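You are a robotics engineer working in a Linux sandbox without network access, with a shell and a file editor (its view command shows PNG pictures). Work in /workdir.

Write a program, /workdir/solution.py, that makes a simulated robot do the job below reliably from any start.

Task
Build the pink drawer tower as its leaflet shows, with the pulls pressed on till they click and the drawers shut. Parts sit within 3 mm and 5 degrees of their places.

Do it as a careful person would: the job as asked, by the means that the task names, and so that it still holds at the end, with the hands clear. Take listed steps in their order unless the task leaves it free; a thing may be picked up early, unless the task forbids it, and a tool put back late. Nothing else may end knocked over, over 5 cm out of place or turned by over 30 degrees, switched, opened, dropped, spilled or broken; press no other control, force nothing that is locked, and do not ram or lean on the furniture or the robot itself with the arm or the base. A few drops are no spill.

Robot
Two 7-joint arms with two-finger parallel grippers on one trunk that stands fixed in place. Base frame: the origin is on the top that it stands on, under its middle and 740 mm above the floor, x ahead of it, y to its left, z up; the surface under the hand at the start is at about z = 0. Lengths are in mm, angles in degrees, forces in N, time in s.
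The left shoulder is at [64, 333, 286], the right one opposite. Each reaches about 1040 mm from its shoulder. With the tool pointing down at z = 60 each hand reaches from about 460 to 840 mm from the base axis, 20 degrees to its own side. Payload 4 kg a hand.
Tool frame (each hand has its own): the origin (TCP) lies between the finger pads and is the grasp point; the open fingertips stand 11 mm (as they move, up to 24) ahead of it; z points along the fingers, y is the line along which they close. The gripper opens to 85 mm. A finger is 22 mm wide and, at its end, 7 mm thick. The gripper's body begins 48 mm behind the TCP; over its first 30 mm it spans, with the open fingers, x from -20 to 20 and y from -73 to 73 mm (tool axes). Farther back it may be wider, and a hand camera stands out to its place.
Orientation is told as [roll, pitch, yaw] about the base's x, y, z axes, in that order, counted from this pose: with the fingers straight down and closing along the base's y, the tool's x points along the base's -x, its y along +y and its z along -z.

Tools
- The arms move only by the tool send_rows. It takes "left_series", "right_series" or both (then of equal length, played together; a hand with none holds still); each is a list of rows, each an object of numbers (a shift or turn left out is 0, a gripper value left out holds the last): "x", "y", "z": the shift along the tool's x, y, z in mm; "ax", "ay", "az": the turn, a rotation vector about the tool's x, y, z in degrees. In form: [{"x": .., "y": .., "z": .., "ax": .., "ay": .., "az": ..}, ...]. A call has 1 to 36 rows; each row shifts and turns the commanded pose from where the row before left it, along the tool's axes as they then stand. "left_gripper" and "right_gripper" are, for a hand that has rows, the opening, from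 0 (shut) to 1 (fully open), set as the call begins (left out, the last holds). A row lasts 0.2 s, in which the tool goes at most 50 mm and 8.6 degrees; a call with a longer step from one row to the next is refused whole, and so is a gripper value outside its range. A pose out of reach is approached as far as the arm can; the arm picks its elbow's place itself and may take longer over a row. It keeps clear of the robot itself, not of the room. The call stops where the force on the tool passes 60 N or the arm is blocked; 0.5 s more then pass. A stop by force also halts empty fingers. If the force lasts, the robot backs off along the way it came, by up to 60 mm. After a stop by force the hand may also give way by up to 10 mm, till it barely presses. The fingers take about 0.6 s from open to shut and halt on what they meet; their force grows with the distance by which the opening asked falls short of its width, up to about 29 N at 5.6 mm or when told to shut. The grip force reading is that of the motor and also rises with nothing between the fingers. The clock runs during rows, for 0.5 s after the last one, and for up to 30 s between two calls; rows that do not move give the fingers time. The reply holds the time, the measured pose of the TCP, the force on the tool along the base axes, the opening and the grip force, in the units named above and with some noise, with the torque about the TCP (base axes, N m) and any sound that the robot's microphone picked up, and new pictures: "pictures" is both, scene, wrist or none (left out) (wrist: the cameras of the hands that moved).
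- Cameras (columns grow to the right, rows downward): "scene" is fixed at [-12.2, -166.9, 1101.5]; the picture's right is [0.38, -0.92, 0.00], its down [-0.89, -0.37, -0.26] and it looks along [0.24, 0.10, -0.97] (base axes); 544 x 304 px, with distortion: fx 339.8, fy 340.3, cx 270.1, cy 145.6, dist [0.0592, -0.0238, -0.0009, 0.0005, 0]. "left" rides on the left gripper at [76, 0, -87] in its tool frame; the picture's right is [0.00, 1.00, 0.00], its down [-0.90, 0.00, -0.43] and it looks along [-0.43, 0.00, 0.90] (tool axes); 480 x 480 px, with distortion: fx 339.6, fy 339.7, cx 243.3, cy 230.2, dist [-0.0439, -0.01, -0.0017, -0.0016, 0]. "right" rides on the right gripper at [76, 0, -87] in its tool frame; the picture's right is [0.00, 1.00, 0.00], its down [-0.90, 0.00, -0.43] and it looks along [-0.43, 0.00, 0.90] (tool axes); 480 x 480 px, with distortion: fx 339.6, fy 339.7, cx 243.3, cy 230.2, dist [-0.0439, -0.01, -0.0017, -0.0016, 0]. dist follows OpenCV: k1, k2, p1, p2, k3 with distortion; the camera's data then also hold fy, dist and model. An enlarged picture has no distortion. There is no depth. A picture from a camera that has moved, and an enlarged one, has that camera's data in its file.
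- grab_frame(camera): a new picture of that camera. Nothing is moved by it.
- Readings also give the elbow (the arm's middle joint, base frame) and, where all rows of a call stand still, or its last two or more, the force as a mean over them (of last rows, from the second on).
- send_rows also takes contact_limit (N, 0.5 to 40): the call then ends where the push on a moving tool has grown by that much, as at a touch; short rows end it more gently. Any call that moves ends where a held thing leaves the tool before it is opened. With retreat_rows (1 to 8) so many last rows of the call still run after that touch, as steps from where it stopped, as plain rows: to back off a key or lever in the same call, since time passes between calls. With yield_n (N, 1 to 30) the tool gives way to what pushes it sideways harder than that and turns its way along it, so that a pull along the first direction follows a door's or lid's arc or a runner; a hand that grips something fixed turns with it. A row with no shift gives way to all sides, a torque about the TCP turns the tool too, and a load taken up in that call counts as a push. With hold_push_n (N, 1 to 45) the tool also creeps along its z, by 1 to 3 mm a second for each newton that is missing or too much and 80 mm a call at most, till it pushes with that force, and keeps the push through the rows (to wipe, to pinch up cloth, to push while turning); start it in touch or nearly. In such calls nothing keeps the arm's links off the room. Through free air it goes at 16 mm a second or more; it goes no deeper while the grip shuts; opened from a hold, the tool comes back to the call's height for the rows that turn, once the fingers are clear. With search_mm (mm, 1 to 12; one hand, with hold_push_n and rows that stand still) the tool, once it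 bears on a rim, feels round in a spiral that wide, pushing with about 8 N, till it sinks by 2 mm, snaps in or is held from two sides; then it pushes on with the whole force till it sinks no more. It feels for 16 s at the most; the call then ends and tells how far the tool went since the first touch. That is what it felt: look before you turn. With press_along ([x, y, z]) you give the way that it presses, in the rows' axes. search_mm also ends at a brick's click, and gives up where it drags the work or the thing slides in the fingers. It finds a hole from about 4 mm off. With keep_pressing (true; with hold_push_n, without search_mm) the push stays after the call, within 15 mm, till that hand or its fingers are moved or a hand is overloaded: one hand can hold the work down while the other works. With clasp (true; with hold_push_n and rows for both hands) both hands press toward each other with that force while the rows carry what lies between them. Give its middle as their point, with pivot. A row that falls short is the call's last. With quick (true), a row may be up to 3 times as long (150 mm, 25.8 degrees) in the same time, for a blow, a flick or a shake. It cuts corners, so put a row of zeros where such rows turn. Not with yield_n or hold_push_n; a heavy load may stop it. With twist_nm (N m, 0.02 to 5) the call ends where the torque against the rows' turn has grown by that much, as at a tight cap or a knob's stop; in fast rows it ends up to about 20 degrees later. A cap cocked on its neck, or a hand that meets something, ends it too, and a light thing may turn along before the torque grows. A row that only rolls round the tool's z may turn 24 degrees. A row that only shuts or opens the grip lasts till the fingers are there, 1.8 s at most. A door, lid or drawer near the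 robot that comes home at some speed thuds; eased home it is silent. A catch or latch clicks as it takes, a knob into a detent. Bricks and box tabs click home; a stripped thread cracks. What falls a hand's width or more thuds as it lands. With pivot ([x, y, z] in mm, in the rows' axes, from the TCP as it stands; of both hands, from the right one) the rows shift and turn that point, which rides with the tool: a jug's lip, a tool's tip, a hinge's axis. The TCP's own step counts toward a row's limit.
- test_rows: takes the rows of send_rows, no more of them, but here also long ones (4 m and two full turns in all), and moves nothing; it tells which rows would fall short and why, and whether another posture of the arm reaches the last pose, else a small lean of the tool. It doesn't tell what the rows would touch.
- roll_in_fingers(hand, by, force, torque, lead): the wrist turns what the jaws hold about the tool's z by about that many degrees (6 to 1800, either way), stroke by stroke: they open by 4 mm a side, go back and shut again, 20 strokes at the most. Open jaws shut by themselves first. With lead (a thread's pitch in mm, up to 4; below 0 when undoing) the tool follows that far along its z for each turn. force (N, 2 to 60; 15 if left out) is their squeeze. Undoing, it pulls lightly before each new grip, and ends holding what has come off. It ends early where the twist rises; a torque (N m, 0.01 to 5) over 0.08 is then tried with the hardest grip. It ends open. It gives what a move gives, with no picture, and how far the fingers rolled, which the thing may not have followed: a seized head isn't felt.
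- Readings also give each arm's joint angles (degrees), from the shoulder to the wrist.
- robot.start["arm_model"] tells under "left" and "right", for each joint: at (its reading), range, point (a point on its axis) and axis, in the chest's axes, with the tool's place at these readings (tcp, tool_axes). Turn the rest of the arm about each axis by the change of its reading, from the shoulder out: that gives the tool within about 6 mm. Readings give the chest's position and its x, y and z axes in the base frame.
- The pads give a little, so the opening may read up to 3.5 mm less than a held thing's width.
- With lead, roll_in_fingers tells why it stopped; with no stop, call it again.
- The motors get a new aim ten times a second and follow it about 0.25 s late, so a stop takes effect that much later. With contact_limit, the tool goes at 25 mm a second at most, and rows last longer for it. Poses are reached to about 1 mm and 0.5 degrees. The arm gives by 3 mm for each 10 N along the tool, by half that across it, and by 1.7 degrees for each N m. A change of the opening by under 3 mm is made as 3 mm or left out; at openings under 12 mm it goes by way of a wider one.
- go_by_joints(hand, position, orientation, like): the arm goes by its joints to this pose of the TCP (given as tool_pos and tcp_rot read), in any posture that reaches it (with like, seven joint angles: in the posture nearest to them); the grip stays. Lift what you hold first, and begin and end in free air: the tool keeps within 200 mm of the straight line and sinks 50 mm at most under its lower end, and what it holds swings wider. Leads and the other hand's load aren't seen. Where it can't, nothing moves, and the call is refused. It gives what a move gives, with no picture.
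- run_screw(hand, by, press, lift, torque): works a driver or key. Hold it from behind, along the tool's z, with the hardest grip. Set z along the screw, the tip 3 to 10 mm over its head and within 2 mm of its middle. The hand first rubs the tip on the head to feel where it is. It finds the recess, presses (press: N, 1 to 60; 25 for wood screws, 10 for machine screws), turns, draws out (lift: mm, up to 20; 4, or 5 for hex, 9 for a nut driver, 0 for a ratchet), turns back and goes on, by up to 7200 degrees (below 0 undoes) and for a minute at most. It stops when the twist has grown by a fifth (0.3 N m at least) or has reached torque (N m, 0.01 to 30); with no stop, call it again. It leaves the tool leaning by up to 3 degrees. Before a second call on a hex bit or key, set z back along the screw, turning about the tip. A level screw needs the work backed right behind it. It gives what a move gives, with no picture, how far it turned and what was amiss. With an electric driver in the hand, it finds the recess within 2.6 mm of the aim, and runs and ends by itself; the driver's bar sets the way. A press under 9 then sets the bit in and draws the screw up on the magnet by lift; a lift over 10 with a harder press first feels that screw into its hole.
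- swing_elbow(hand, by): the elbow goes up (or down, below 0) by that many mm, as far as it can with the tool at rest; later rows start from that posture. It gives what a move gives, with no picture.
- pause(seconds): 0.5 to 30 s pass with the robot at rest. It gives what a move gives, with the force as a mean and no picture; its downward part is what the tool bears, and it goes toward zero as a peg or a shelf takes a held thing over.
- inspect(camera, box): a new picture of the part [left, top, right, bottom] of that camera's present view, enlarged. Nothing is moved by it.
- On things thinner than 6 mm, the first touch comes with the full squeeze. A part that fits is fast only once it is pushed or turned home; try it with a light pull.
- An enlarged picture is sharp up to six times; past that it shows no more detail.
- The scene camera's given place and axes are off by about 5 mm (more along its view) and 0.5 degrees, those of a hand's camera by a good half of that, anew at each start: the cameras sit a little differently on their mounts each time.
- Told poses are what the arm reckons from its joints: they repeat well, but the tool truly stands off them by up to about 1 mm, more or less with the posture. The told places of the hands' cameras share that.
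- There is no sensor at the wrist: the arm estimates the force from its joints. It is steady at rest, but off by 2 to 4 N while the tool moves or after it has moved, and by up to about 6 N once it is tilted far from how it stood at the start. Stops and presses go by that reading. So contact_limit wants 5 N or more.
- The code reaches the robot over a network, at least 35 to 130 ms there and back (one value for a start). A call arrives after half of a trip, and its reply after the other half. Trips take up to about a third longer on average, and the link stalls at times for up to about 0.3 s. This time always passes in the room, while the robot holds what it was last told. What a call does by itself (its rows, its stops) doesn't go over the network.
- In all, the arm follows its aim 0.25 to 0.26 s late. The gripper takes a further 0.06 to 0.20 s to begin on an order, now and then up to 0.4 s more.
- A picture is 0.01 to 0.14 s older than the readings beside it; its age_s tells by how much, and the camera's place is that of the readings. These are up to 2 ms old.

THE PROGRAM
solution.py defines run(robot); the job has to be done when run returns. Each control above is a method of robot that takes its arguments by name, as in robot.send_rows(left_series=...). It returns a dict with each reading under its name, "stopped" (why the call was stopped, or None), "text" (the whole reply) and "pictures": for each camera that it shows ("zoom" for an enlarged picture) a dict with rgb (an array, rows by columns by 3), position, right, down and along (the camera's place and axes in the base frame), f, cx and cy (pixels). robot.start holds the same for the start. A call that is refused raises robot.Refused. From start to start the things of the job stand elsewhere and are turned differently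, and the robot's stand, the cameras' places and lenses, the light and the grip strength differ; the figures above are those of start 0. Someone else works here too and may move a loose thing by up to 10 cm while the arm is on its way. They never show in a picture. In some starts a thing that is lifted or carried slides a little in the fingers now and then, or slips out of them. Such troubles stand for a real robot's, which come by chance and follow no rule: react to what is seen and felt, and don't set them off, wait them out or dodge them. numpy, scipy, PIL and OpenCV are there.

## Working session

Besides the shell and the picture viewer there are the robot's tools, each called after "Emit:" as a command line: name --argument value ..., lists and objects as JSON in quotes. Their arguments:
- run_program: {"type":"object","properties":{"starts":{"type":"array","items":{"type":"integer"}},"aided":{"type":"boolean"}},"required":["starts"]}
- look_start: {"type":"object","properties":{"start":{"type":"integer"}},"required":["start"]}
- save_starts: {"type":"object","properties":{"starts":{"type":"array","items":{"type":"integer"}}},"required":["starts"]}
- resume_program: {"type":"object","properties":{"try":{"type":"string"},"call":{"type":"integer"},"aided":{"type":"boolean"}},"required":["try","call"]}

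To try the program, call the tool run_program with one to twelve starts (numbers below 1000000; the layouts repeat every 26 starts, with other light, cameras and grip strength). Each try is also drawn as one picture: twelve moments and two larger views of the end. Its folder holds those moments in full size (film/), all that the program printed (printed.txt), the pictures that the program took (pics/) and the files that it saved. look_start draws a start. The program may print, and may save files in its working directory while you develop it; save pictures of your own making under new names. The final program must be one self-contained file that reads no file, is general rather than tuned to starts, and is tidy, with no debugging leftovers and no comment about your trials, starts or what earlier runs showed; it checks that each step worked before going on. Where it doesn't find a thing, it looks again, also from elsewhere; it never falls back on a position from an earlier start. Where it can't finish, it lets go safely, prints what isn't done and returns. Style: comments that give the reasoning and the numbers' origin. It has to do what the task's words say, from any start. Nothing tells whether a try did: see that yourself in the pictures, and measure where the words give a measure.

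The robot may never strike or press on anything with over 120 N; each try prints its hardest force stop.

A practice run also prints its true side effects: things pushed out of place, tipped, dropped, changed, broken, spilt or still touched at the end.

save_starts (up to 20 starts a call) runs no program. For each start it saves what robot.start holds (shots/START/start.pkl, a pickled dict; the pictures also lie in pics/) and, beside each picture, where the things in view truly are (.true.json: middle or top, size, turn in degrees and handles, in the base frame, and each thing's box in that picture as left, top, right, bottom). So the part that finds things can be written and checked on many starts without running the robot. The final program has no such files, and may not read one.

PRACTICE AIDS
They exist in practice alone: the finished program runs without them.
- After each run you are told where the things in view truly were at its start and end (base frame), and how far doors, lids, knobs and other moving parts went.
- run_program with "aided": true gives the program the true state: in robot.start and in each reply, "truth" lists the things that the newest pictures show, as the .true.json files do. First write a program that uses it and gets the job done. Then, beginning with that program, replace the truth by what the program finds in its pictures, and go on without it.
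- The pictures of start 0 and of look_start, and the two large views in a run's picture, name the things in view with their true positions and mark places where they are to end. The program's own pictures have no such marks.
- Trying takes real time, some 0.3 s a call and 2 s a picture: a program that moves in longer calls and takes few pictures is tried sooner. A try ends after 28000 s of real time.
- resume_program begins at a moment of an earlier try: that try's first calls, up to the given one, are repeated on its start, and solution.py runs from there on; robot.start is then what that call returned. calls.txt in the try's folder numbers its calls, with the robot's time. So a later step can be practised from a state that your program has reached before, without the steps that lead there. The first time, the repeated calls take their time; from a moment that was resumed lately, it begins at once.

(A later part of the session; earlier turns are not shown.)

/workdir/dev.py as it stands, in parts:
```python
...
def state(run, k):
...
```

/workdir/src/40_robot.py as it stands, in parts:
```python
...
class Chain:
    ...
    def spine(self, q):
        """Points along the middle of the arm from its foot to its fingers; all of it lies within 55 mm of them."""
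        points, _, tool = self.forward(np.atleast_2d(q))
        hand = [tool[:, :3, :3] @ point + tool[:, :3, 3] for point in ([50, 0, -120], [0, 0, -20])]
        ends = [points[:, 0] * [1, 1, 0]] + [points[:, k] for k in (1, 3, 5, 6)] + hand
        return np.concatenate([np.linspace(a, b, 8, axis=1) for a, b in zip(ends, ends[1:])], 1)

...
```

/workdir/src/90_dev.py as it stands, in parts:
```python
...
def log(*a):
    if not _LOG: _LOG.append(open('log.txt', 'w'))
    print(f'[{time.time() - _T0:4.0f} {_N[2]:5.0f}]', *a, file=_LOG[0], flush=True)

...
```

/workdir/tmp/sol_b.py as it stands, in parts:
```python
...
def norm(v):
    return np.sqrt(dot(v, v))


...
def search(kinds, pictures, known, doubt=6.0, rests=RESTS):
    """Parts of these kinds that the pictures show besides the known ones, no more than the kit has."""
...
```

```bash
cd /workdir && cat src/70_hands.py
```

```text
# ------------------------------------------------------------------ taking and putting

TOUCH = 8.0  # N; the force reading wanders by up to 4 N while the arm moves

# A part that has come down to this height over its seat is well within its guides, and a pull's stem is in its hole.
GUIDED = dict(wall=3, drawer=6, pull=6, divider=12, shelf=4, top=4, cup=5)

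# Where to try when a part lands beside its guides, whose chamfers take up about a millimetre. Each miss is measured,
# so the second try has the same aim.
PECKS = [(0, 0), (0, 0), (1.4, 0), (-1.4, 0), (0, 1.4), (0, -1.4), (1.7, 1.7), (-1.7, -1.7), (1.7, -1.7), (-1.7, 1.7)]


class Hands:
    """All that is done by touching."""

    def __init__(self, watch):
        self.watch, self.pilot, self.world, self.rig = watch, watch.pilot, watch.world, watch.world.rig

    def take(self, plan):
        arm, part, planned = plan.arm, plan.part, plan.part.pose
        self.watch.examine(part, arm, planned @ plan.grip)
        change = six_of(inv(planned) @ part.pose)
        if norm(change[:3]) > 6 or norm(change[3:]) > 10:
            raise Setback(f'the {part.kind} lies otherwise than planned for')
        tool = part.pose @ plan.grip
        near = drawn_back(tool)
        above = self.pilot.above(arm, near, 0)
        self.pilot.go(arm, above, tool)
        arm.send([arm.aim] * 2, opening_for(plan.width))
        arm.settle(above, 0.6, 0.5)
        play = arm.aim @ inv(above)
        if arm.send([play @ near, play @ tool], contact_limit=TOUCH) and arm.pose[2, 3] > tool[2, 3] + 2:
            raise Setback(f'the fingers met something over the {part.kind}')
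        if part.kind == 'divider' and abs(part.pose[2, 1]) > 0.9:  # lying on its face, it is thinner than the doubt of its height
            arm.slide(-6 * Z, 2, contact_limit=TOUCH - 2)
        else:
            arm.settle(tool, 0.7, 0.6)
        arm.fingers(0)
        # The opening reads up to 3.5 mm too little, and a pull that is taken askew may turn to a narrower side.
        least = 8 if part.kind == 'pull' else max(plan.width - 4, 0.4 * plan.width)
        if not least < arm.opening < plan.width + (1 if plan.seat.host else 2.5):
            arm.fingers(opening_for(plan.width))
            raise Setback(f'the fingers missed the {part.kind} or have it askew')
        # The fingers have centred the part between them.
        off = apply(inv(arm.pose), tool[:3, 3])
        arm.held, arm.width, arm.grasp = part, plan.width, shift(y=-off[1]) @ inv(arm.pose) @ part.pose
        if arm.slide(16 * Z, 4) or arm.line(self.pilot.above(arm, arm.aim, 10)):
            raise Setback(f'the {part.kind} does not come free')

    def release(self, arm):
        arm.let_go()
        arm.fingers(opening_for(arm.width))
        near = drawn_back(arm.aim)
        arm.send([near, self.pilot.above(arm, near, 0)])

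    def lower(self, arm, goal, hover, under=8.0):
        """Lowers the held part from `hover` mm over a pose till it touches."""
        if arm.settle(shift(z=hover) @ goal @ inv(arm.grasp)):
            arm.slide(-(hover + under) * Z, 3, contact_limit=TOUCH)
        log('    lowered', np.round(six_of(inv(goal) @ arm.pose @ arm.grasp), 2))  # dev

    def lay(self, arm, seat):
        """Lays the held part down on the table, and looks how it has come to rest."""
        part, tool = arm.held, seat.goal @ inv(arm.grasp)
        self.pilot.go(arm, self.pilot.above(arm, tool, 20), tool)
        grasp = self.watch.in_hand(arm)
        arm.grasp = arm.grasp if grasp is None else grasp
        arm.line(shift(z=10) @ seat.goal @ inv(arm.grasp), 12, contact_limit=TOUCH)
        self.lower(arm, seat.goal, 10, 10)
        self.release(arm)
        part.lost = not self.watch.study(part)

    def landing(self, arm, seat):
        """By how much a part that has been lowered misses its seat. The arm's reading is the finer measure,
        but a part that lands on one corner turns in the pads at less force than the arm can feel."""
        felt, grasp = seat.miss(arm.pose @ arm.grasp), self.watch.in_hand(arm)
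        if grasp is None or seat.miss(arm.pose @ grasp)[2] < -3.5:  # it can't have sunk into the tower
            return felt
        arm.grasp, seen = grasp, seat.miss(arm.pose @ grasp)
        return seen if norm(seen - felt) > 2.5 else felt

    def put(self, arm, seat, pecks):
        """Sets the held part into its seat in the tower."""
        kind, hover = arm.held.kind, seat.entry + 3
        self.watch.sight(arm, seat)
        # On the way down a pull has to clear the drawer's rim, and a drawer the stop behind it.
        out = shift(y=-6.0 * (kind == 'drawer'))
        tool = shift(z=hover) @ seat.goal @ out @ shift(y=-2.5 * (kind == 'pull')) @ inv(arm.grasp)
        self.pilot.go(arm, self.pilot.above(arm, tool, 12), shift(z=-hover) @ tool)
        if arm.line(tool, 6, contact_limit=TOUCH):
            raise Setback(f'something is in the way of the {kind}')
        self.rig.heard = ''
        for x, y in pecks:
            # A drawer has play along its length, but a degree of turn takes up all that it has between the walls.
            goal = seat.goal @ out @ (flat(0.7 * x, 0, 0, 0.6 * y) if kind == 'drawer' else shift(x, y))
            arm.line(shift(z=hover) @ goal @ inv(arm.grasp))
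            self.lower(arm, goal, hover)
            miss = self.landing(arm, seat)
            if not -6 < miss[2] < hover - 1 or norm(miss[3:]) > 6:
                raise Setback(f'the {kind} has turned in the fingers, or does not rest where it should')
            if miss[2] < GUIDED[kind] and (norm(miss[3:]) < 3 or kind == 'divider'):
                break
            self.watch.realign(arm, seat)
            arm.slide((hover - miss[2]) * Z)
        else:
            raise Setback(f'the {kind} does not go in')
        if kind == 'drawer':
            arm.slide(0.7 * Z)
            arm.slide((0.5 - seat.miss(arm.pose @ arm.grasp)[1]) * seat.goal[:3, 1], 2, contact_limit=TOUCH)
        self.release(arm)

    def fingertip(self, tips, way):
        """Takes a hand with shut fingers to the best of the poses `tips`, from which it is to push by `way`."""
        tools = np.array(tips) @ shift(z=-tip_ahead(0))
        terrain = self.world.terrain(tools[0, :3, 3], 360, 1.0)
        fit = terrain.headroom(tools, finger_points(0), 1) > 1
        fit &= np.minimum(*(terrain.headroom(shift(*at) @ tools, WRIST_POINTS, 8) for at in (0 * way, way))) > 6
        choices = [(cost + norm(rotvec(inv(arm.aim) @ tool)) / 400 + (arm in self.pilot.parked), arm, tool)
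                   for arm in self.rig.arms for cost, tool in zip(reach_cost(self.world, arm, tools)[fit], tools[fit])
                   if cost < np.inf]
        if not choices:
            raise NoWay('no finger can get there')
        return min(choices, key=lambda choice: choice[0])[1:]

    def press(self, pull, seat):
        """Presses a pull home with the flat ends of the shut fingers. In a pinch it would tip the drawer forward,
        for its lug stands out over the edge; under a flat end it can't tip without rising."""
        spot = seat.goal @ shift(0, -8, pull.shape.bounds[1, 2] + 10)
        arm, tool = self.fingertip([spot @ tool_at(yaw, 0) for yaw in (90, -90)], -10 * Z)
        self.pilot.go(arm, self.pilot.above(arm, tool), tool)
        arm.fingers(0)
        arm.line(tool, 12)
        arm.settle(tool)
        arm.slide(-13 * Z, 3, contact_limit=TOUCH)
        while 'snap' not in self.rig.heard and arm.reading('force')[2] < 30 and arm.aim[2, 3] > tool[2, 3] - 25:
            if arm.slide(-2 * Z):
                break
        log('    pressed', np.round((arm.pose - tool)[:3, 3], 1), self.rig.heard)  # dev
        arm.line(self.pilot.above(arm, tool))

    def push(self, spot, by):
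        """Pushes on a `spot`, along that pose's y, with the edge of the shut fingers' end. They start 6 mm before it."""
        tips = [spot @ shift(y=-6 - 7.5 * abs(np.sin(np.radians(yaw)))) @ tool_at(90 + yaw, -lean) @ shift(11) @ turn(Z, side)
                for lean in (5, 12, 22, 35, 50) for yaw in (0, -35, 35) for side in (0, 180)]
        way = (6 + by) * spot[:3, 1]
        arm, tool = self.fingertip(tips, way)
        self.pilot.go(arm, self.pilot.above(arm, tool), tool)
        arm.fingers(0)
        if not arm.line(tool, 12, contact_limit=TOUCH):
            arm.settle(tool)
            arm.slide(way, 2, contact_limit=TOUCH)
            arm.line(tool, 6)
        arm.line(self.pilot.above(arm, tool))
```

```bash
cd /workdir && cat > t52.py <<'EOF'
import re, glob
from dev import *
job = state('039_start202', 16)
ch = {'l': job.rig.arms[0].chain, 'r': job.rig.arms[1].chain}
rows = []
for f in sorted(glob.glob('runs/0[23][0-9]_*/log.txt')):
    q = {}
    for l in open(f):
        m = re.search(r'\. +(\w+) ([lr]) .*?lag +\[([^\]]*)\].* q \[([^\]]*)\]', l)
        if not m: continue
        a = m.group(2); q[a] = np.array(m.group(4).split(','), float)
        lag = np.linalg.norm(np.array(m.group(3).split(), float))
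        o = 'r' if a == 'l' else 'l'
        if o in q: rows.append((f[5:17], l[:12], a, q[a], q[o], lag))
print(len(rows))
out = []
for a in 'lr':
    rs = [r for r in rows if r[2] == a]; o = 'r' if a == 'l' else 'l'
    A = ch[a].spine(np.array([r[3] for r in rs])); B = ch[o].spine(np.array([r[4] for r in rs]))
    for r, sa, sb in zip(rs, A, B):
        D = np.linalg.norm(sa[8:, None] - sb[None], axis=-1)
        i, j = np.unravel_index(D.argmin(), D.shape)
        own = np.linalg.norm(sa[24:, None] - sa[None, :8], axis=-1)
        out.append((D.min(), i + 8, j, D[:, :8].min(), own.min(), r))
print('near other arm')
seen = set()
for d, i, j, foot, own, r in sorted(out, key=lambda o: o[0])[:150]:
    key = (r[0], tuple(r[3] // 4))
    if key in seen: continue
    seen.add(key); print(round(d), i, j, 'foot', round(foot), r[0], r[1], r[2], r[3].astype(int), r[4].astype(int), 'LAG' * int(r[5] > 8), round(r[5]))
print('all lags')
for d, i, j, foot, own, r in out:
    key = (r[0], tuple(r[3] // 4))
    if r[5] > 8 and key not in seen:
        seen.add(key); print(round(d), i, j, 'foot', round(foot), 'own', round(own), r[0], r[1], r[2], r[3].astype(int), round(r[5]))
EOF
python3 t52.py | cut -c1-170
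```

```text
39861
near other arm
92 47 5 foot 92 029_start176 [1166  1303] l [ 73  46   8  75 -51  53 -87] [  1   9  27  76  -4  95 -85] LAG 556
93 47 5 foot 93 039_start202 [1263  1475] l [ 70  38   8  90 -64  53 -71] [ -4  -5  41  90   4  94 -94] LAG 10
94 47 5 foot 94 033_start174 [1107  1360] r [ 74  58   1  40 -22  81 -90] [-34   9  -6  76   1  95 -91]  1
94 23 47 foot 352 032_start156 [ 694   852] r [  63   66   13   35  -12   81 -104] [33 -5 30 90  2 94 -3]  0
95 47 5 foot 95 039_start202 [1167  1364] l [ 58  39 -11  89 -52  45 102] [ -4  -5  41  90   4  94 -94] LAG 147
95 47 5 foot 95 029_start176 [1169  1308] l [ 73  47   8  71 -49  55 -90] [  1   9  27  76  -4  95 -85]  1
95 47 3 foot 95 037_start188 [ 293   302] l [ 76  59   7  53 -26  76 -64] [-39   9  14  76  -2  95  93] LAG 42
97 47 5 foot 97 039_start202 [1282  1499] l [ 57  39 -13  88 -49  44 100] [ -4  -5  41  90   4  94 -94] LAG 146
97 47 2 foot 97 029_start162 [1046  1186] l [ 71  56   0  69 -32  51 -54] [-3  9  9 76 -2 95 92]  4
97 47 4 foot 97 029_start162 [1041  1179] l [ 72  48   1  71 -29  56 -58] [-3  9  9 76 -2 95 92]  4
98 47 5 foot 98 039_start202 [1342  1578] l [  88   38   18   76  -27   62 -111] [ -4  -5  41  90   4  94 -94] LAG 213
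98 47 4 foot 98 039_start202 [1478  1779] l [ 53  44 -19  91 -48  38 103] [ -4  -5  41  90   4  94 -94] LAG 130
98 47 5 foot 98 039_start202 [1230  1432] l [  89   39   20   77  -29   61 -109] [ -4  -5  41  90   4  94 -94] LAG 90
98 47 4 foot 98 028_start136 [2407  1887] l [ 66  53 -13  59 -15  60 -68] [ 44   9  17  76  -2  95 -87]  2
99 47 6 foot 99 032_start163 [ 847  1043] l [ 82  53   4  38  -4  88 -73] [28 -4 26 90  2 94 -2] LAG 118
99 47 2 foot 99 029_start162 [1046  1185] l [ 72  55   1  69 -31  51 -55] [-3  9  9 76 -2 95 92]  4
99 47 2 foot 99 029_start162 [1045  1184] l [ 71  55   0  70 -32  50 -54] [-3  9  9 76 -2 95 92]  4
99 47 4 foot 99 037_start188 [ 926  1128] l [ 71  49   0  67 -28  59 -60] [-9  9 14 76 -2 95  2]  2
99 47 1 foot 99 028_start136 [2416  1900] l [ 65  61 -14  66 -16  46 -63] [ 44   9  17  76  -2  95 -87]  2
99 47 2 foot 99 037_start188 [ 936  1146] l [ 71  58  -1  66 -30  51 -55] [-37  -6  39  90   3  94  -4]  2
100 23 47 foot 329 038_start194 [1238  1354] r [  68   63   19   43   -8   89 -146] [11  9 14 76 -2 95  3]  2
100 47 5 foot 100 039_start202 [1361  1609] l [ 69  38   7  90 -62  52 -72] [ -4  -5  41  90   4  94 -94] LAG 12
100 47 5 foot 100 034_start174 [ 520  1195] r [ 74  58   2  41 -22  81 -89] [-41   9  12  76  -2  95 -88]  1
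101 23 47 foot 331 036_start182 [ 852   934] r [  66   58   14   52  -12   71 -102] [30 -4 28 89  2 94 -2]  3
102 47 5 foot 102 039_start202 [1077  1264] l [  87   38   17   76  -26   61 -111] [ -4  -5  41  90   4  94 -94] LAG 172
102 47 5 foot 102 039_start202 [1550  1887] l [ 68  38   6  90 -62  52 -73] [ -4  -5  41  90   4  94 -94] LAG 10
102 47 4 foot 102 037_start188 [ 927  1130] l [ 75  59   2  45 -26  68 -69] [-9  9 14 76 -2 95  2]  2
102 47 2 foot 102 028_start136 [2419  1905] l [ 65  58 -13  66 -16  50 -65] [ 44   9  17  76  -2  95 -87]  1
103 47 2 foot 103 028_start136 [2413  1894] l [ 64  57 -14  68 -16  49 -64] [ 44   9  17  76  -2  95 -87]  1
103 47 5 foot 103 033_start174 [ 912  1177] r [ 79  50  16  59 -33  76 -79] [  75  -19  104   77   18   98 -108] LAG 50
103 47 2 foot 103 037_start188 [ 934  1140] l [ 71  56   0  68 -30  52 -55] [-37  -6  39  90   3  94  -4]  2
103 47 2 foot 103 037_start188 [ 936  1147] l [ 71  57   0  66 -30  53 -56] [-37  -6  39  90   3  94  -4]  2
104 47 5 foot 104 033_start174 [ 912  1178] r [ 79  50  16  59 -33  75 -79] [  75  -19  104   77   18   98 -108] LAG 49
104 47 6 foot 104 029_start176 [1119  1233] l [ 55  38 -10  90 -60  50 109] [  5  -4  24  90   1  94 -91]  1
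104 47 5 foot 104 029_start176 [1118  1229] l [ 54  44 -12  93 -66  44 120] [  5  -4  24  90   1  94 -91] LAG 124
104 47 3 foot 104 028_start132 [3078  2575] l [ 80  57   7  49 -14  76 -72] [23  9 17 76 -3 96  3]  1
105 47 1 foot 105 029_start162 [1047  1189] l [ 71  59   0  67 -32  49 -54] [-3  9  9 76 -2 95 92]  4
105 39 5 foot 105 039_start200 [ 811   911] r [ 70  58 -20  56  22  71  54] [ 1 11 40 76 -7 96  8]  1
106 39 5 foot 106 039_start200 [ 811   912] r [ 70  58 -20  56  22  72  54] [ 1 11 40 76 -7 96  8]  1
106 47 5 foot 106 039_start202 [1382  1639] l [ 54  40 -16  89 -48  42 100] [ -4  -5  41  90   4  94 -94] LAG 148
106 47 2 foot 106 028_start136 [2418  1904] l [ 65  59 -13  66 -16  48 -64] [ 44   9  17  76  -2  95 -87]  2
107 22 11 foot 144 036_start179 [1175  1290] l [ 86  62  19  32  -4  79 -58] [ 8 -4 25 89  2 94 -2] LAG 52
107 12 23 foot 666 032_start163 [1250  1562] r [ -1  13  80  81 -13  96 -53] [79 44 -1 65 13 87 38]  2
108 47 3 foot 108 029_start162 [ 298   309] l [ 74  67   7  30 -26  91 -69] [ 2  9 16 76 -3 95  3]  1
108 47 5 foot 108 039_start202 [1382  1638] l [ 54  40 -16  89 -47  42  99] [ -4  -5  41  90   4  94 -94] LAG 148
108 47 1 foot 108 037_start188 [ 934  1143] l [ 70  60  -1  67 -30  50 -54] [-37  -6  39  90   3  94  -4]  2
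109 47 2 foot 109 029_start162 [1046  1187] l [ 71  56   1  68 -31  52 -55] [-3  9  9 76 -2 95 92]  4
109 47 5 foot 109 033_start174 [1206  1494] r [ 73  59   1  39 -21  82 -90] [-34   9  -6  76   1  95 -91]  1
111 39 6 foot 111 039_start200 [ 809   908] r [ 70  56 -20  54  22  75  55] [ 1 11 40 76 -7 96  8]  1
111 47 3 foot 111 029_start176 [1167  1304] l [ 71  52   6  74 -53  48 -82] [  1   9  27  76  -4  95 -85] LAG 565
112 47 5 foot 112 037_start189 [ 900  1109] l [ 80  51   0  48   0  81 -74] [45 -4 31 89  3 95 -3] LAG 107
113 47 5 foot 113 037_start189 [ 900  1108] l [ 80  51   0  47   0  82 -74] [45 -4 31 89  3 95 -3] LAG 107
113 23 47 foot 226 033_start172 [ 832  1063] r [ 63  64 -13  36  12  81 115] [12  8 15 76 -2 95 93]  1
113 42 11 foot 160 026_start70/ [1386  2219] l [ 49  30 -32  82 -15  27  40] [22  9 28 76 -4 96 95]  1
114 11 23 foot 667 039_start200 [ 815   917] l [-6 11 44 76 -7 96  8] [ 70  56 -20  54  22  75  55]  2
114 44 47 foot 204 026_start70/ [1384  2215] l [ 65  26 -10  84  -6  21  13] [22 -5 29 90  2 95 87]  2
115 42 11 foot 161 026_start70/ [1048  1565] l [ 49  30 -32  82 -14  27  39] [23  9 29 76 -5 95 96]  1
115 47 3 foot 115 029_start162 [1041  1180] l [ 74  64   2  42 -28  67 -66] [-3  9  9 76 -2 95 92]  4
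115 25 11 foot 132 039_start200 [ 818   926] r [ 82  41  -1  72  21  59 108] [-6 11 44 76 -7 96  8]  1
116 42 11 foot 163 026_start70/ [1726  2886] l [ 66  26  -4  83 -42  33  59] [16  9 20 76 -3 95 94]  1
116 30 6 foot 116 036_start184 [1338  1502] l [ 82  58   5  53  -4  70 -79] [-13  -6  41  90   4  94  -5]  6
116 47 12 foot 269 029_start176 [1134  1250] l [ 70  31  10  38 -42  95 -86] [  5  -4  24  90   1  94 -91]  2
116 45 23 foot 668 028_start140 [2122  1626] l [10 -3 10 89  0 94  0] [  62   62   19   38  -17   82 -120]  1
116 23 45 foot 384 028_start140 [2115  1620] r [  62   62   19   38  -17   82 -120] [10 -3 10 89  0 94  0]  1
116 47 4 foot 116 037_start188 [ 294   305] l [ 75  58  10  48 -30  76 -82] [-39   9  14  76  -2  95  93]  1
117 45 47 foot 212 026_start70/ [ 507   661] l [ 60  27 -17  84   3  20   6] [-15  -3  -4  89   0  94  91]  1
117 47 3 foot 117 034_start174 [ 515  1183] r [ 65  45  -7  93 -45  28  89] [-41   9  12  76  -2  95 -88]  1
117 42 11 foot 165 026_start70/ [1223  1900] l [ 48  30 -33  82 -14  27  40] [25  9 31 76 -4 96 95]  1
117 42 11 foot 159 026_start70/ [3378  5638] l [ 61  27 -12  83 -36  31  56] [ -9  10 -11  76   2  95  88]  1
117 47 5 foot 117 033_start174 [1134  1392] r [ 72  44   0  70 -22  67 -83] [-34   9  -6  76   1  95 -91]  0
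118 30 7 foot 118 032_start163 [ 849  1048] l [ 81  59   4  46  -3  76 -72] [28 -4 26 90  2 94 -2]  0
118 45 47 foot 215 026_start70/ [4501  7539] l [ 80  25  13  85 -33  23  34] [-40  -3 -28  88  -1  94  93]  1
118 47 6 foot 118 037_start189 [ 899  1105] l [ 71  46 -22  56  15  81 -83] [45 -4 31 89  3 95 -3]  1
118 45 47 foot 217 026_start70/ [ 699   957] l [ 63  26 -12  84  -2  21  10] [-26  -3 -14  88  -1  94  92]  3
119 42 11 foot 166 027_start103 [1158  1314] l [ 64  26  -7  83 -40  32  58] [ 1  9  2 76  0 95 90]  1
119 45 47 foot 213 026_start70/ [ 858  1226] l [ 73  25   3  85 -23  22  27] [-49  -3 -36  88  -2  94  93]  2
119 8 30 foot 666 032_start163 [ 852  1052] r [13 -5 39 90  3 94 -4] [ 81  59   4  46  -3  76 -72]  1
119 22 10 foot 157 038_start191 [ 776   824] l [ 80  69   5  34   7  66 -46] [-47  17  75  77 -16  98 -71]  2
119 20 30 foot 314 027_start103 [1428  1739] l [ 54  38   3  63 -49  52  70] [ 30  -3 -19  88  -1  94  92]  0
120 17 39 foot 541 036_start179 [2275  2693] r [ 46  47  19 105  13  67  28] [55  9  7 76 -1 95 91]  0
120 15 39 foot 536 036_start179 [2276  2697] r [ 43  53  14 105  15  62  24] [55  9  7 76 -1 95 91]  1
120 9 31 foot 666 037_start189 [ 901  1112] r [30 -7 52 89  6 95 -8] [ 80  51   0  48   0  81 -74]  4
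120 39 5 foot 120 039_start202 [ 282   300] l [73 67 -9 37 -4 70 65] [41  9 27 77 -4 95  5]  0
120 47 6 foot 120 037_start189 [ 899  1107] l [ 80  44   0  56   0  79 -74] [45 -4 31 89  3 95 -3]  1
all lags
298 23 10 foot 305 own 398 024_start79/ [ 931  1002] l [ 62  33  -9 107  22  50  42] 12
426 17 12 foot 427 own 572 026_start60/ [ 907  1103] l [  57   52   19   79  -38   44 -110] 9
395 22 39 foot 446 own 461 026_start67/ [ 525   598] l [ 47  40   6 103  -8  37  54] 10
523 20 47 foot 590 own 422 027_start95/ [ 480   546] l [  38   45   17  112   53   34 -134] 9
292 23 47 foot 354 own 445 028_start132 [1834  1213] l [ 62  39   3 105  -3  37 -89] 9
287 23 47 foot 350 own 454 028_start132 [1875  1250] l [ 62  39   3 104  -3  37 -88] 9
286 23 47 foot 351 own 454 028_start132 [1885  1261] l [ 63  39   4 104  -3  37 -89] 10
284 23 47 foot 351 own 450 028_start132 [1894  1270] l [ 63  36   4 104  -3  40 -89] 34
280 23 47 foot 350 own 454 028_start132 [1903  1280] l [ 63  36   4 103  -3  41 -88] 35
315 39 6 foot 315 own 454 028_start136 [1942  1441] l [ 46  34 -21 101  16  47  15] 10
384 39 6 foot 384 own 442 028_start140 [1862  1346] l [ 46  31  -8 103   4  46  27] 38
368 23 39 foot 382 own 443 028_start140 [1908  1399] l [ 42  33 -15 101  10  49  21] 37
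290 23 10 foot 294 own 376 028_start140 [2546  2125] l [ 70  31 -29 116  53  58  39] 14
358 23 41 foot 379 own 431 028_start145 [1601  1038] l [ 45  38 -11 102  11  41 118] 8
407 25 10 foot 408 own 356 028_start145 [1743  1236] l [  72   27   23  112  -14   44 -130] 38
426 23 39 foot 440 own 466 028_start145 [2205  1765] l [ 36  33 -12  97   7  51  39] 9
432 23 12 foot 442 own 395 028_start145 [2417  1997] l [  61   26   17  103   -9   51 -131] 8
413 23 7 foot 413 own 412 028_start147 [2237  1703] l [  53   47    2   97   13   52 -150] 9
526 26 47 foot 585 own 398 029_start158 [1000  1066] l [ 17  22 -16 108   8  50 -11] 221
568 47 1 foot 568 own 385 029_start162 [1063  1212] l [ 24  39   7 119 -73  27 -14] 11
243 26 47 foot 274 own 623 029_start173 [1211  1316] l [ 76  47  16  64   0  59 -61] 33
418 18 11 foot 437 own 414 029_start173 [1353  1454] l [  62   50   23   93   -8   58 -144] 11
265 23 47 foot 319 own 411 029_start173 [1620  1689] l [ 56  31 -12  99   8  50 153] 14
491 26 7 foot 491 own 409 029_start173 [1884  1915] l [ 52  40  14 113 -17  30 -27] 8
335 23 47 foot 475 own 409 029_start173 [2235  2175] l [ 44  40   3 112  -4  30  22] 8
455 23 47 foot 465 own 386 029_start173 [2352  2268] l [ 35  40  -9 110   9  32 131] 9
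362 22 9 foot 366 own 435 029_start173 [2443  2374] l [  62   52    9   78   14   82 -151] 31
506 47 1 foot 506 own 320 029_start173 [2545  2507] l [  15   44   -1  131 -100   35   -7] 9
311 39 5 foot 311 own 426 029_start176 [ 499   501] l [ 61  33  -2 109   2  36  17] 39
176 23 7 foot 176 own 619 029_start176 [1181  1326] l [72 65 -6 61 44 71 54] 9
292 23 47 foot 641 own 286 029_start181 [ 938   985] l [ 22  17   7 132  -4  31 -13] 9
401 23 47 foot 477 own 361 029_start181 [1129  1185] l [ 35  38   0 119 -25  31 -42] 9
275 39 6 foot 275 own 391 030_start157 [1361  1438] l [ 50  30 -29 113  22  42  35] 8
375 42 6 foot 375 own 391 030_start157 [1502  1595] l [ 52  22 -11 110   6  48 -29] 34
375 45 5 foot 375 own 402 030_start157 [1514  1605] l [ 51  24 -11 106   5  52 -28] 38
372 45 5 foot 372 own 407 030_start157 [1550  1633] l [ 49  26 -13 102   4  57 -27] 40
363 39 4 foot 363 own 409 030_start159 [ 520   464] l [ 42  39 -19 109  21  34 102] 9
330 47 3 foot 330 own 418 030_start159 [1012   978] l [  72   34   15  100  -12   47 -146] 9
389 25 11 foot 394 own 434 030_start159 [1140  1135] l [ 61  25   8 102  -4  52 -55] 40
390 23 11 foot 392 own 435 030_start159 [1196  1173] l [ 60  28   7 104  -5  47 -54] 9
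343 39 5 foot 343 own 364 030_start165 [ 909   915] l [ 62  34   0 107  -3  53  -6] 10
196 23 47 foot 296 own 426 030_start165 [1012  1016] l [ 64  31  -5 106   3  44 -16] 8
380 39 6 foot 380 own 442 030_start166 [ 868   864] l [ 47  31  -8 103   5  46  25] 41
386 39 5 foot 386 own 433 030_start166 [ 889   875] l [ 46  34  -8 106   5  41  25] 8
599 47 1 foot 599 own 400 030_start166 [1395  1441] l [  4  46  -4 116 -71  34 -32] 10
206 23 47 foot 382 own 437 030_start171 [ 694   686] l [ 47  38  -7 101   7  41 122] 12
400 23 11 foot 405 own 354 030_start171 [ 834   845] l [  77   27   29  112  -17   45 -130] 40
405 47 3 foot 405 own 350 030_start171 [ 846   857] l [  73   30   25  116  -22   37 -124] 9
189 23 47 foot 448 own 375 030_start171 [1019  1049] l [ 34  29 -14 110  10  42 125] 9
414 47 4 foot 414 own 405 030_start171 [1196  1258] l [ 30  41 -16  91 -11  72 140] 11
434 23 12 foot 447 own 387 030_start171 [1329  1386] l [  62   26   19  104  -10   52 -129] 9
413 22 39 foot 416 own 323 030_start180 [ 555   492] l [  63   33   10  122  -12   26 -132] 10
365 23 47 foot 406 own 352 030_start180 [ 706   640] l [ 35  39 -17 112  -2  41 134] 9
623 47 1 foot 623 own 405 030_start180 [1143  1115] l [  5  46   4 115 -69  42 -30] 9
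365 23 10 foot 378 own 305 030_start180 [1712  1803] l [ 87  22   4 132  56  35  50] 9
325 23 41 foot 346 own 395 032_start156 [ 391   444] l [  76   35   21  107  -18   41 -130] 40
337 23 43 foot 342 own 396 032_start156 [ 399   455] l [  75   39   19  108  -20   36 -129] 8
379 39 7 foot 379 own 505 032_start156 [ 832  1028] l [50 34 -2 87  0 59 43] 41
380 39 6 foot 380 own 502 032_start156 [ 846  1038] l [50 36 -2 90  1 54 43] 8
278 39 4 foot 278 own 427 032_start160 [ 368   432] l [ 54  42 -22 104  23  38 106] 9
270 39 4 foot 270 own 388 032_start160 [ 396   471] l [ 71  34  -1 117   2  29  32] 9
444 15 13 foot 485 own 417 032_start160 [ 926  1223] l [ 59  44  24 113  10  20 -82] 10
328 39 5 foot 328 own 439 032_start161 [ 414   499] l [ 44  39 -19 108  18  22   6] 16
318 39 6 foot 318 own 424 032_start161 [ 787   988] l [ 69  30  10 107  -7  44  23] 8
310 23 11 foot 310 own 418 032_start161 [1143  1454] l [ 53  27 -21  98  25  66  55] 16
291 27 7 foot 291 own 469 032_start163 [ 381   435] l [ 61  42 -10 100  12  40 -57] 9
240 39 4 foot 240 own 480 032_start163 [ 413   479] l [62 42 -7 99  5 38 39] 8
155 28 7 foot 155 own 674 032_start163 [ 858  1064] l [ 78  62   4  45  -3  72 -69] 509
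< truncated lines 156-648 >
... [ 812   972] r [ 42  26 -20 125  17  30   1] 8
372 39 6 foot 372 own 322 037_start186 [1207  1479] r [ 35  22 -27 121  -7  43 111] 9
260 23 47 foot 345 own 357 037_start186 [1247  1536] r [ 45  38 -28  98  20  73  -6] 9
378 39 47 foot 378 own 338 037_start186 [1288  1586] r [ 52  16  -8 119   3  45  14] 8
368 23 47 foot 423 own 308 037_start187 [ 339   368] r [  62   31    8  126  -10   23 -126] 9
321 23 47 foot 458 own 377 037_start187 [ 366   404] r [  54   36   10  114  -11   31 -116] 8
396 23 47 foot 427 own 300 037_start187 [ 791   979] r [  66   19   13  122   -7   40 -128] 9
370 23 47 foot 461 own 377 037_start187 [ 822  1021] r [  57   26   15  110  -10   45 -115] 9
260 23 47 foot 267 own 568 037_start187 [ 925  1149] r [66 58 -1 79 47 58 53] 9
384 23 47 foot 436 own 337 037_start187 [ 984  1209] r [ 46  25  -6 113  15  54  40] 9
401 25 47 foot 429 own 330 037_start187 [1080  1312] r [ 47  20  -5 114   2  47 138] 8
341 23 42 foot 414 own 387 037_start188 [ 351   376] r [ 46  36  -4 112   5  31 126] 9
369 22 39 foot 467 own 412 037_start188 [ 411   465] r [ 51  33  16 111 -16  39  65] 42
377 22 39 foot 443 own 341 037_start188 [ 456   522] r [ 55  32  11 121 -21  35 -27] 14
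385 23 41 foot 437 own 378 037_start188 [ 501   583] r [ 38  34  -9 119  10  27  36] 8
334 23 41 foot 416 own 383 037_start188 [ 549   633] r [ 39  35 -14 111  14  36 118] 8
433 23 47 foot 493 own 317 037_start188 [ 619   733] r [ 24  28 -20 121  16  34 124] 9
418 23 47 foot 445 own 338 037_start188 [ 702   847] r [ 60  27  16 120 -18  41 -31] 9
348 23 47 foot 416 own 386 037_start188 [ 818  1005] r [ 38  28 -15 107  10  46 122] 8
453 23 47 foot 493 own 321 037_start188 [ 851  1055] r [ 12  25 -35 118  20  42 119] 9
393 23 47 foot 468 own 420 037_start188 [ 888  1098] r [ 28  29 -17 106  11  47  40] 8
392 23 47 foot 452 own 352 037_start188 [1007  1234] r [ 42  34   7 102 -20  70 -25] 10
387 39 47 foot 443 own 376 037_start188 [1117  1354] r [ 42  21  -3 112   2  48  43] 9
300 23 47 foot 366 own 337 037_start189 [ 339   368] r [ 46  32 -21 126  27  26 -18] 9
430 23 47 foot 439 own 359 037_start189 [ 364   408] r [ 52  32   7 122  -8  27  32] 9
363 23 39 foot 369 own 334 037_start189 [ 581   689] r [ 74  25  17 124 -12  34  21] 8
327 23 39 foot 370 own 382 037_start189 [ 654   776] r [ 52  30  -4 114   3  37 102] 8
329 23 41 foot 415 own 292 037_start189 [ 691   822] r [ 68  32  17 115  -3  55  20] 10
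364 23 39 foot 405 own 338 037_start189 [ 744   894] r [ 52  22   0 121  -1  37 107] 32
361 39 6 foot 361 own 342 037_start189 [ 844  1034] r [ 74  19  15 121  -7  40  16] 10
394 39 47 foot 443 own 364 037_start189 [ 883  1085] r [ 59  22  16 117  -8  42  31] 8
196 21 46 foot 451 own 555 037_start189 [ 991  1221] r [  55   53   15   78  -20   47 -121] 10
391 26 47 foot 398 own 340 037_start189 [1166  1449] r [ 31  19 -29 117  13  46  92] 9
358 23 47 foot 456 own 383 037_start190 [ 392   410] r [ 34  35 -11 117  14  30  35] 9
214 23 47 foot 415 own 535 037_start190 [ 488   545] r [ 49  56  -1  71  -2  66 -22] 13
377 23 47 foot 426 own 390 037_start190 [ 629   724] r [ 59  26  19 113 -12  43  82] 67
355 23 47 foot 432 own 390 037_start190 [ 705   805] r [ 62  35  21 112 -25  43 -24] 8
402 23 47 foot 460 own 380 037_start190 [ 730   840] r [ 42  29   1 116  -1  36  50] 8
408 39 5 foot 408 own 327 037_start190 [ 759   881] r [ 54  23   3 126  -3  31  41] 12
342 23 47 foot 427 own 395 037_start190 [ 796   930] r [ 63  26  15 111  -9  45 -44] 41
343 23 47 foot 429 own 399 037_start190 [ 834   965] r [ 62  26  14 111  -8  44 -44] 42
343 23 47 foot 424 own 395 037_start190 [ 847   974] r [ 63  26  14 112  -8  43 -45] 41
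344 23 47 foot 424 own 395 037_start190 [ 885  1003] r [ 62  26  13 112  -8  43 -44] 40
431 47 3 foot 431 own 303 037_start190 [ 994  1113] r [ 29  26  -9 134 -90  17 -41] 9
411 39 6 foot 411 own 323 037_start190 [1153  1311] r [ 36  19 -20 123  11  40  26] 8
428 25 47 foot 472 own 352 037_start190 [1295  1507] r [ 27  20 -25 117  12  45 -60] 32
450 25 47 foot 493 own 337 037_start190 [1349  1572] r [ 52  16  11 120  -5  44 -40] 8
336 23 47 foot 372 own 380 038_start191 [ 435   380] r [ 37  36 -23 118  27  31  46] 9
386 39 4 foot 386 own 299 038_start191 [ 461   419] r [ 45  30 -18 133  26  20  40] 9
191 23 47 foot 423 own 338 038_start191 [ 591   591] r [ 35  34 -27 126  34  26 -54] 9
366 23 47 foot 373 own 375 038_start191 [ 631   647] r [ 49  29  -6 118   5  33  66] 22
238 23 47 foot 423 own 339 038_start191 [ 836   901] r [ 38  27 -23 124  20  32 -40] 13
377 39 6 foot 377 own 383 038_start191 [ 928  1003] r [ 35  26 -24 113  15  44  57] 8
389 39 6 foot 389 own 301 038_start191 [ 966  1050] r [ 39  17 -24 127  12  38  54] 9
325 39 6 foot 325 own 365 038_start191 [1059  1155] r [ 39  23 -27 118   6  37  56] 9
359 23 47 foot 424 own 342 038_start191 [1124  1229] r [ 53  19  -3 121   2  39 -23] 9
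349 39 47 foot 423 own 345 038_start191 [1170  1279] r [ 48  17  -9 118   4  45 -24] 8
352 23 43 foot 361 own 382 038_start192 [ 417   356] r [ 44  38 -20 112  22  34 108] 8
420 23 41 foot 448 own 314 038_start192 [ 445   397] r [ 37  33 -15 124  20  25 119] 9
261 23 47 foot 391 own 333 038_start192 [ 529   521] r [ 34  38 -27 115   9  41 124] 14
333 23 47 foot 370 own 381 038_start192 [ 614   635] r [ 41  35 -22 112  21  36 110] 9
259 23 47 foot 395 own 333 038_start192 [ 774   850] r [ 30  34 -30 114   6  46 124] 8
396 23 47 foot 440 own 321 038_start192 [ 868   964] r [ 32  25 -23 119  16  39 122] 8
422 23 47 foot 445 own 314 038_start192 [ 942  1055] r [ 35  21 -18 119  10  41 129] 9
355 39 6 foot 355 own 335 038_start192 [ 982  1094] r [ 58  19  -4 122   2  39  35] 9
220 23 47 foot 448 own 591 038_start192 [1035  1146] r [50 58  4 65  2 63 41] 11
360 23 39 foot 376 own 378 038_start192 [1221  1375] r [ 36  22 -24 112  12  48  30] 9
342 23 47 foot 353 own 361 038_start193 [ 407   360] r [ 46  37 -23 116  26  32 105] 9
241 23 47 foot 340 own 481 038_start193 [ 422   387] r [ 76  35  24  94 -16  55 -42] 127
424 23 47 foot 453 own 323 038_start193 [ 475   444] r [ 52  30   1 129  -3  21 -37] 9
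383 23 47 foot 401 own 313 038_start193 [ 623   628] r [ 67  34  16 122 -29  41 -17] 10
367 39 4 foot 367 own 355 038_start193 [ 664   680] r [ 37  36 -27 123  34  28  10] 8
357 39 5 foot 357 own 364 038_start193 [ 749   772] r [ 44  32 -24 114  21  38 108] 8
443 23 47 foot 445 own 291 038_start193 [ 786   817] r [ 36  25 -20 126  16  31 123] 9
380 23 47 foot 385 own 388 038_start193 [ 823   862] r [ 50  25  -2 113   0  42  49] 41
397 41 5 foot 397 own 305 038_start193 [ 875   921] r [ 34  32 -29 119   4  43 127] 10
340 23 39 foot 360 own 364 038_start193 [1061  1147] r [ 40  28 -29 111  19  46 111] 9
406 23 39 foot 442 own 292 038_start193 [1098  1192] r [ 36  19 -20 123  10  39 128] 9
221 23 47 foot 411 own 622 038_start193 [1193  1319] r [48 62 -9 58 11 65 33] 11
371 23 47 foot 396 own 304 038_start193 [1233  1378] r [ 53  22  -4 117 -11  52 142] 10
373 23 47 foot 408 own 323 038_start193 [1281  1450] r [  61   21    4  118   -1   41 -135] 8
363 39 7 foot 363 own 351 038_start193 [1322  1502] r [ 42  19 -20 116   9  47  34] 8
373 23 47 foot 402 own 359 038_start194 [ 619   641] r [ 62  27   6 121  -7  32 -56] 22
378 23 47 foot 407 own 358 038_start194 [ 630   650] r [ 61  29   6 122  -8  29 -55] 8
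366 23 47 foot 399 own 360 038_start194 [ 692   734] r [ 64  27   7 120  -6  34 -58] 8
283 23 47 foot 473 own 553 038_start194 [ 800   838] r [  45   54   -2   74    4   52 -139] 10
305 23 47 foot 439 own 283 038_start194 [ 992  1049] r [  75   25   27  127  -21   32 -129] 9
457 39 6 foot 457 own 260 038_start194 [1089  1161] r [ 28  16 -28 130  13  37 108] 10
410 23 47 foot 432 own 321 038_start194 [1281  1391] r [ 30  22 -34 124  42  40  78] 10
409 23 47 foot 441 own 279 038_start194 [1317  1439] r [  61   18    8  124   -4   39 -146] 8
407 25 47 foot 441 own 282 038_start194 [1359  1494] r [  56   15    2  121   -1   45 -149] 8
347 23 47 foot 381 own 380 038_start195 [ 416   389] r [ 37  38 -24 114  27  33  95] 8
434 23 47 foot 459 own 296 038_start195 [ 443   431] r [ 32  32 -19 128  25  24 104] 8
351 23 47 foot 415 own 397 038_start195 [ 786   807] r [ 71  34  25 115 -24  36 -36] 8
435 23 47 foot 463 own 297 038_start195 [ 849   892] r [ 36  24 -12 126  10  31 119] 9
341 23 47 foot 402 own 325 038_start195 [1041  1089] r [ 43  29  -7 119 -15  42 136] 9
648 15 21 foot 670 own 434 038_start195 [1287  1395] r [  8  24  20 100 -18  58 -77] 434
206 23 47 foot 376 own 570 038_start195 [1363  1498] r [55 59 -2 68 22 65 55] 10
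382 23 47 foot 405 own 327 038_start195 [1465  1652] r [ 29  26 -26 115  -3  50 123] 9
369 39 47 foot 403 own 364 038_start195 [1551  1758] r [ 31  21 -27 114  14  48  19] 9
385 39 47 foot 458 own 360 038_start195 [1589  1803] r [ 10  19 -45 117  19  43 -13] 9
312 23 47 foot 440 own 434 038_start196 [ 414   376] r [ 31  39 -17 108  19  35  54] 9
421 39 4 foot 421 own 349 038_start196 [ 609   650] r [ 31  31 -22 123  24  30  43] 8
371 23 47 foot 435 own 428 038_start196 [ 639   691] r [ 26  36 -25 107  22  42  51] 8
419 39 5 foot 419 own 350 038_start196 [ 670   734] r [ 30  28 -23 122  20  33  47] 9
433 23 47 foot 512 own 375 038_start196 [ 713   780] r [ 33  28  -8 118   6  33 -20] 9
421 47 3 foot 421 own 368 038_start196 [ 765   841] r [ 46  32  18 122 -63  43 -43] 9
390 23 47 foot 471 own 393 038_start196 [ 796   884] r [ 25  30 -28 112  20  43 -41] 33
397 23 47 foot 469 own 385 038_start196 [ 808   895] r [ 27  32 -26 115  22  38 -43] 8
382 23 47 foot 437 own 426 038_start196 [ 922  1044] r [ 36  29 -10 105   7  47  65] 8
368 22 47 foot 467 own 504 038_start196 [1065  1222] r [ 48  48  14  95 -48  33 -87] 11
384 25 47 foot 476 own 388 038_start196 [1146  1326] r [ 48  22   4 111  -1  47 -20] 33
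302 23 47 foot 364 own 448 039_start197 [ 363   388] r [ 40  43 -21  99  22  42 108] 9
389 23 47 foot 441 own 376 039_start197 [ 393   432] r [ 32  38 -19 113  23  32 113] 8
339 23 47 foot 381 own 391 039_start197 [ 480   548] r [ 34  42 -21 105   1  45 128] 14
334 23 47 foot 393 own 442 039_start197 [ 530   614] r [ 33  42 -25 106  27  38  16] 8
334 23 47 foot 361 own 452 039_start197 [ 734   816] r [ 45  38 -13  97  10  46 118] 9
377 23 47 foot 383 own 393 039_start197 [ 867   993] r [ 35  38 -19 103  -1  51 129] 8
379 23 47 foot 390 own 436 039_start197 [ 905  1047] r [ 36  35 -20 106  16  41  26] 10
326 23 39 foot 375 own 448 039_start197 [1006  1178] r [ 35  37 -28  95  22  54 108] 8
399 23 39 foot 456 own 390 039_start197 [1050  1234] r [ 23  33 -27 102  12  54 126] 8
325 39 47 foot 429 own 448 039_start197 [1421  1625] r [ 18  29 -36 100  14  51  32] 9
362 23 47 foot 384 own 364 039_start198 [ 346   366] r [ 40  36 -24 113  24  36 121] 10
375 23 47 foot 396 own 394 039_start198 [ 411   432] r [ 57  35   1 116  -2  29 -35] 8
439 23 47 foot 487 own 351 039_start198 [ 437   465] r [ 44  32   0 124   0  24 -24] 8
325 23 47 foot 428 own 323 039_start198 [ 524   579] r [ 42  36 -14 118   4  39 -38] 11
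296 23 47 foot 393 own 360 039_start198 [ 665   738] r [ 40  34 -22 114  22  35 124] 9
429 23 47 foot 486 own 356 039_start198 [ 745   836] r [ 44  26   0 121   0  33 -24] 8
205 23 47 foot 440 own 586 039_start198 [ 848   960] r [ 44  61 -14  62  22  69  27] 11
327 23 47 foot 393 own 378 039_start198 [ 923  1060] r [ 33  30 -24 117  21  36  39] 8
325 23 39 foot 387 own 363 039_start198 [1022  1183] r [ 38  28 -26 109  16  47 129] 8
423 21 47 foot 471 own 467 039_start198 [1156  1327] r [ 46  49  21 103 -79  42 -56] 11
394 23 47 foot 437 own 323 039_start198 [1198  1383] r [ 43  24  -8 114  -5  54 -27] 9
392 39 6 foot 392 own 376 039_start198 [1256  1466] r [ 35  24 -21 114  12  44  48] 13
394 39 9 foot 395 own 370 039_start198 [1302  1524] r [ 34  21 -22 113  11  48  48] 9
406 47 3 foot 406 own 277 039_start199 [ 640   721] r [ 92  22  31 133 -22  29 -88] 11
341 23 47 foot 373 own 369 039_start199 [ 681   762] r [ 83  30  30 117 -24  39 -82] 9
348 47 3 foot 348 own 308 039_start199 [ 728   815] r [ 46  31 -35 121  30  37 123] 8
315 23 9 foot 323 own 329 039_start199 [ 800   914] r [ 65  33 -15 118  40  55  24] 8
396 23 11 foot 408 own 278 039_start199 [ 926  1070] r [  78   14   14  129   -6   37 -105] 11
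355 23 11 foot 375 own 362 039_start199 [ 964  1114] r [  71   23   12  115   -7   43 -100] 9
419 23 12 foot 451 own 315 039_start199 [1154  1340] r [ 74  18  25 125  -8  39 -88] 8
368 23 11 foot 375 own 331 039_start199 [1198  1392] r [ 69  19   6 123  -2  38 -16] 10
306 21 9 foot 309 own 671 039_start200 [ 416   444] r [66 64  9 48 -8 68 29] 9
214 39 5 foot 214 own 560 039_start200 [ 568   645] r [ 70  48   3  82 -12  36  29] 9
180 23 47 foot 195 own 632 039_start200 [ 687   779] r [73 55  2 59 -1 66 18] 8
178 39 5 foot 178 own 625 039_start200 [ 742   834] r [ 63  61  -9  49  -6  78 113] 9
227 23 47 foot 251 own 648 039_start200 [ 788   887] r [64 58 -8 54  7 68 18] 8
210 47 4 foot 210 own 632 039_start200 [1063  1204] r [ 68  60  16  43 -32  90 -57] 10
379 23 47 foot 445 own 274 039_start201 [ 392   376] r [  57   29    4  131   -7   20 -136] 10
249 23 47 foot 448 own 306 039_start201 [ 588   625] r [ 32  33 -21 126  27  25 106] 11
434 23 11 foot 451 own 266 039_start201 [ 689   729] r [  64   22   13  130  -10   29 -134] 8
422 23 47 foot 496 own 339 039_start201 [ 730   771] r [  55   28   17  119  -13   34 -120] 9
387 23 47 foot 409 own 349 039_start201 [ 779   824] r [ 38  30 -19 116  16  38 111] 8
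542 47 3 foot 542 own 248 039_start201 [ 840   904] r [  21   18  -10  138  -12   19 -112] 8
435 23 47 foot 448 own 310 039_start201 [ 894   979] r [ 46  25  -2 124   2  31 129] 10
424 23 47 foot 447 own 270 039_start201 [ 986  1090] r [  93   21   50  127  -25   42 -116] 11
420 23 47 foot 500 own 331 039_start201 [1022  1132] r [  58   23   22  117  -13   43 -119] 9
359 23 47 foot 416 own 301 039_start201 [1128  1248] r [ 63  30  10 111  13  64  29] 9
437 25 47 foot 452 own 311 039_start201 [1177  1306] r [ 30  18 -22 118  10  46 122] 33
438 23 47 foot 449 own 312 039_start201 [1188  1313] r [ 30  21 -22 120  11  41 121] 9
447 25 47 foot 457 own 304 039_start201 [1251  1391] r [ 13  21 -43 119  19  47 112] 9
367 23 47 foot 411 own 401 039_start202 [ 380   422] r [ 56  36   3 114  -3  31 -44] 9
292 23 47 foot 464 own 392 039_start202 [ 526   605] r [ 43  34  -6 117  20  25 -58] 15
426 23 47 foot 488 own 340 039_start202 [ 663   775] r [ 43  25  -2 124   2  31 -38] 9
369 23 47 foot 412 own 399 039_start202 [ 698   813] r [ 52  30  -3 113   3  37 -50] 9
415 22 11 foot 425 own 302 039_start202 [ 750   870] r [  85   28   39  125  -30   36 -107] 9
418 25 47 foot 444 own 360 039_start202 [ 800   926] r [ 41  28 -12 121  36  24 104] 9
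400 23 47 foot 444 own 341 039_start202 [ 842   982] r [  57   28    9  118   -7   35 -125] 8
444 23 47 foot 490 own 337 039_start202 [ 922  1085] r [ 40  20  -5 121   2  40 -39] 11
362 23 47 foot 404 own 406 039_start202 [ 954  1120] r [ 49  26  -7 109   3  45 -50] 10
```

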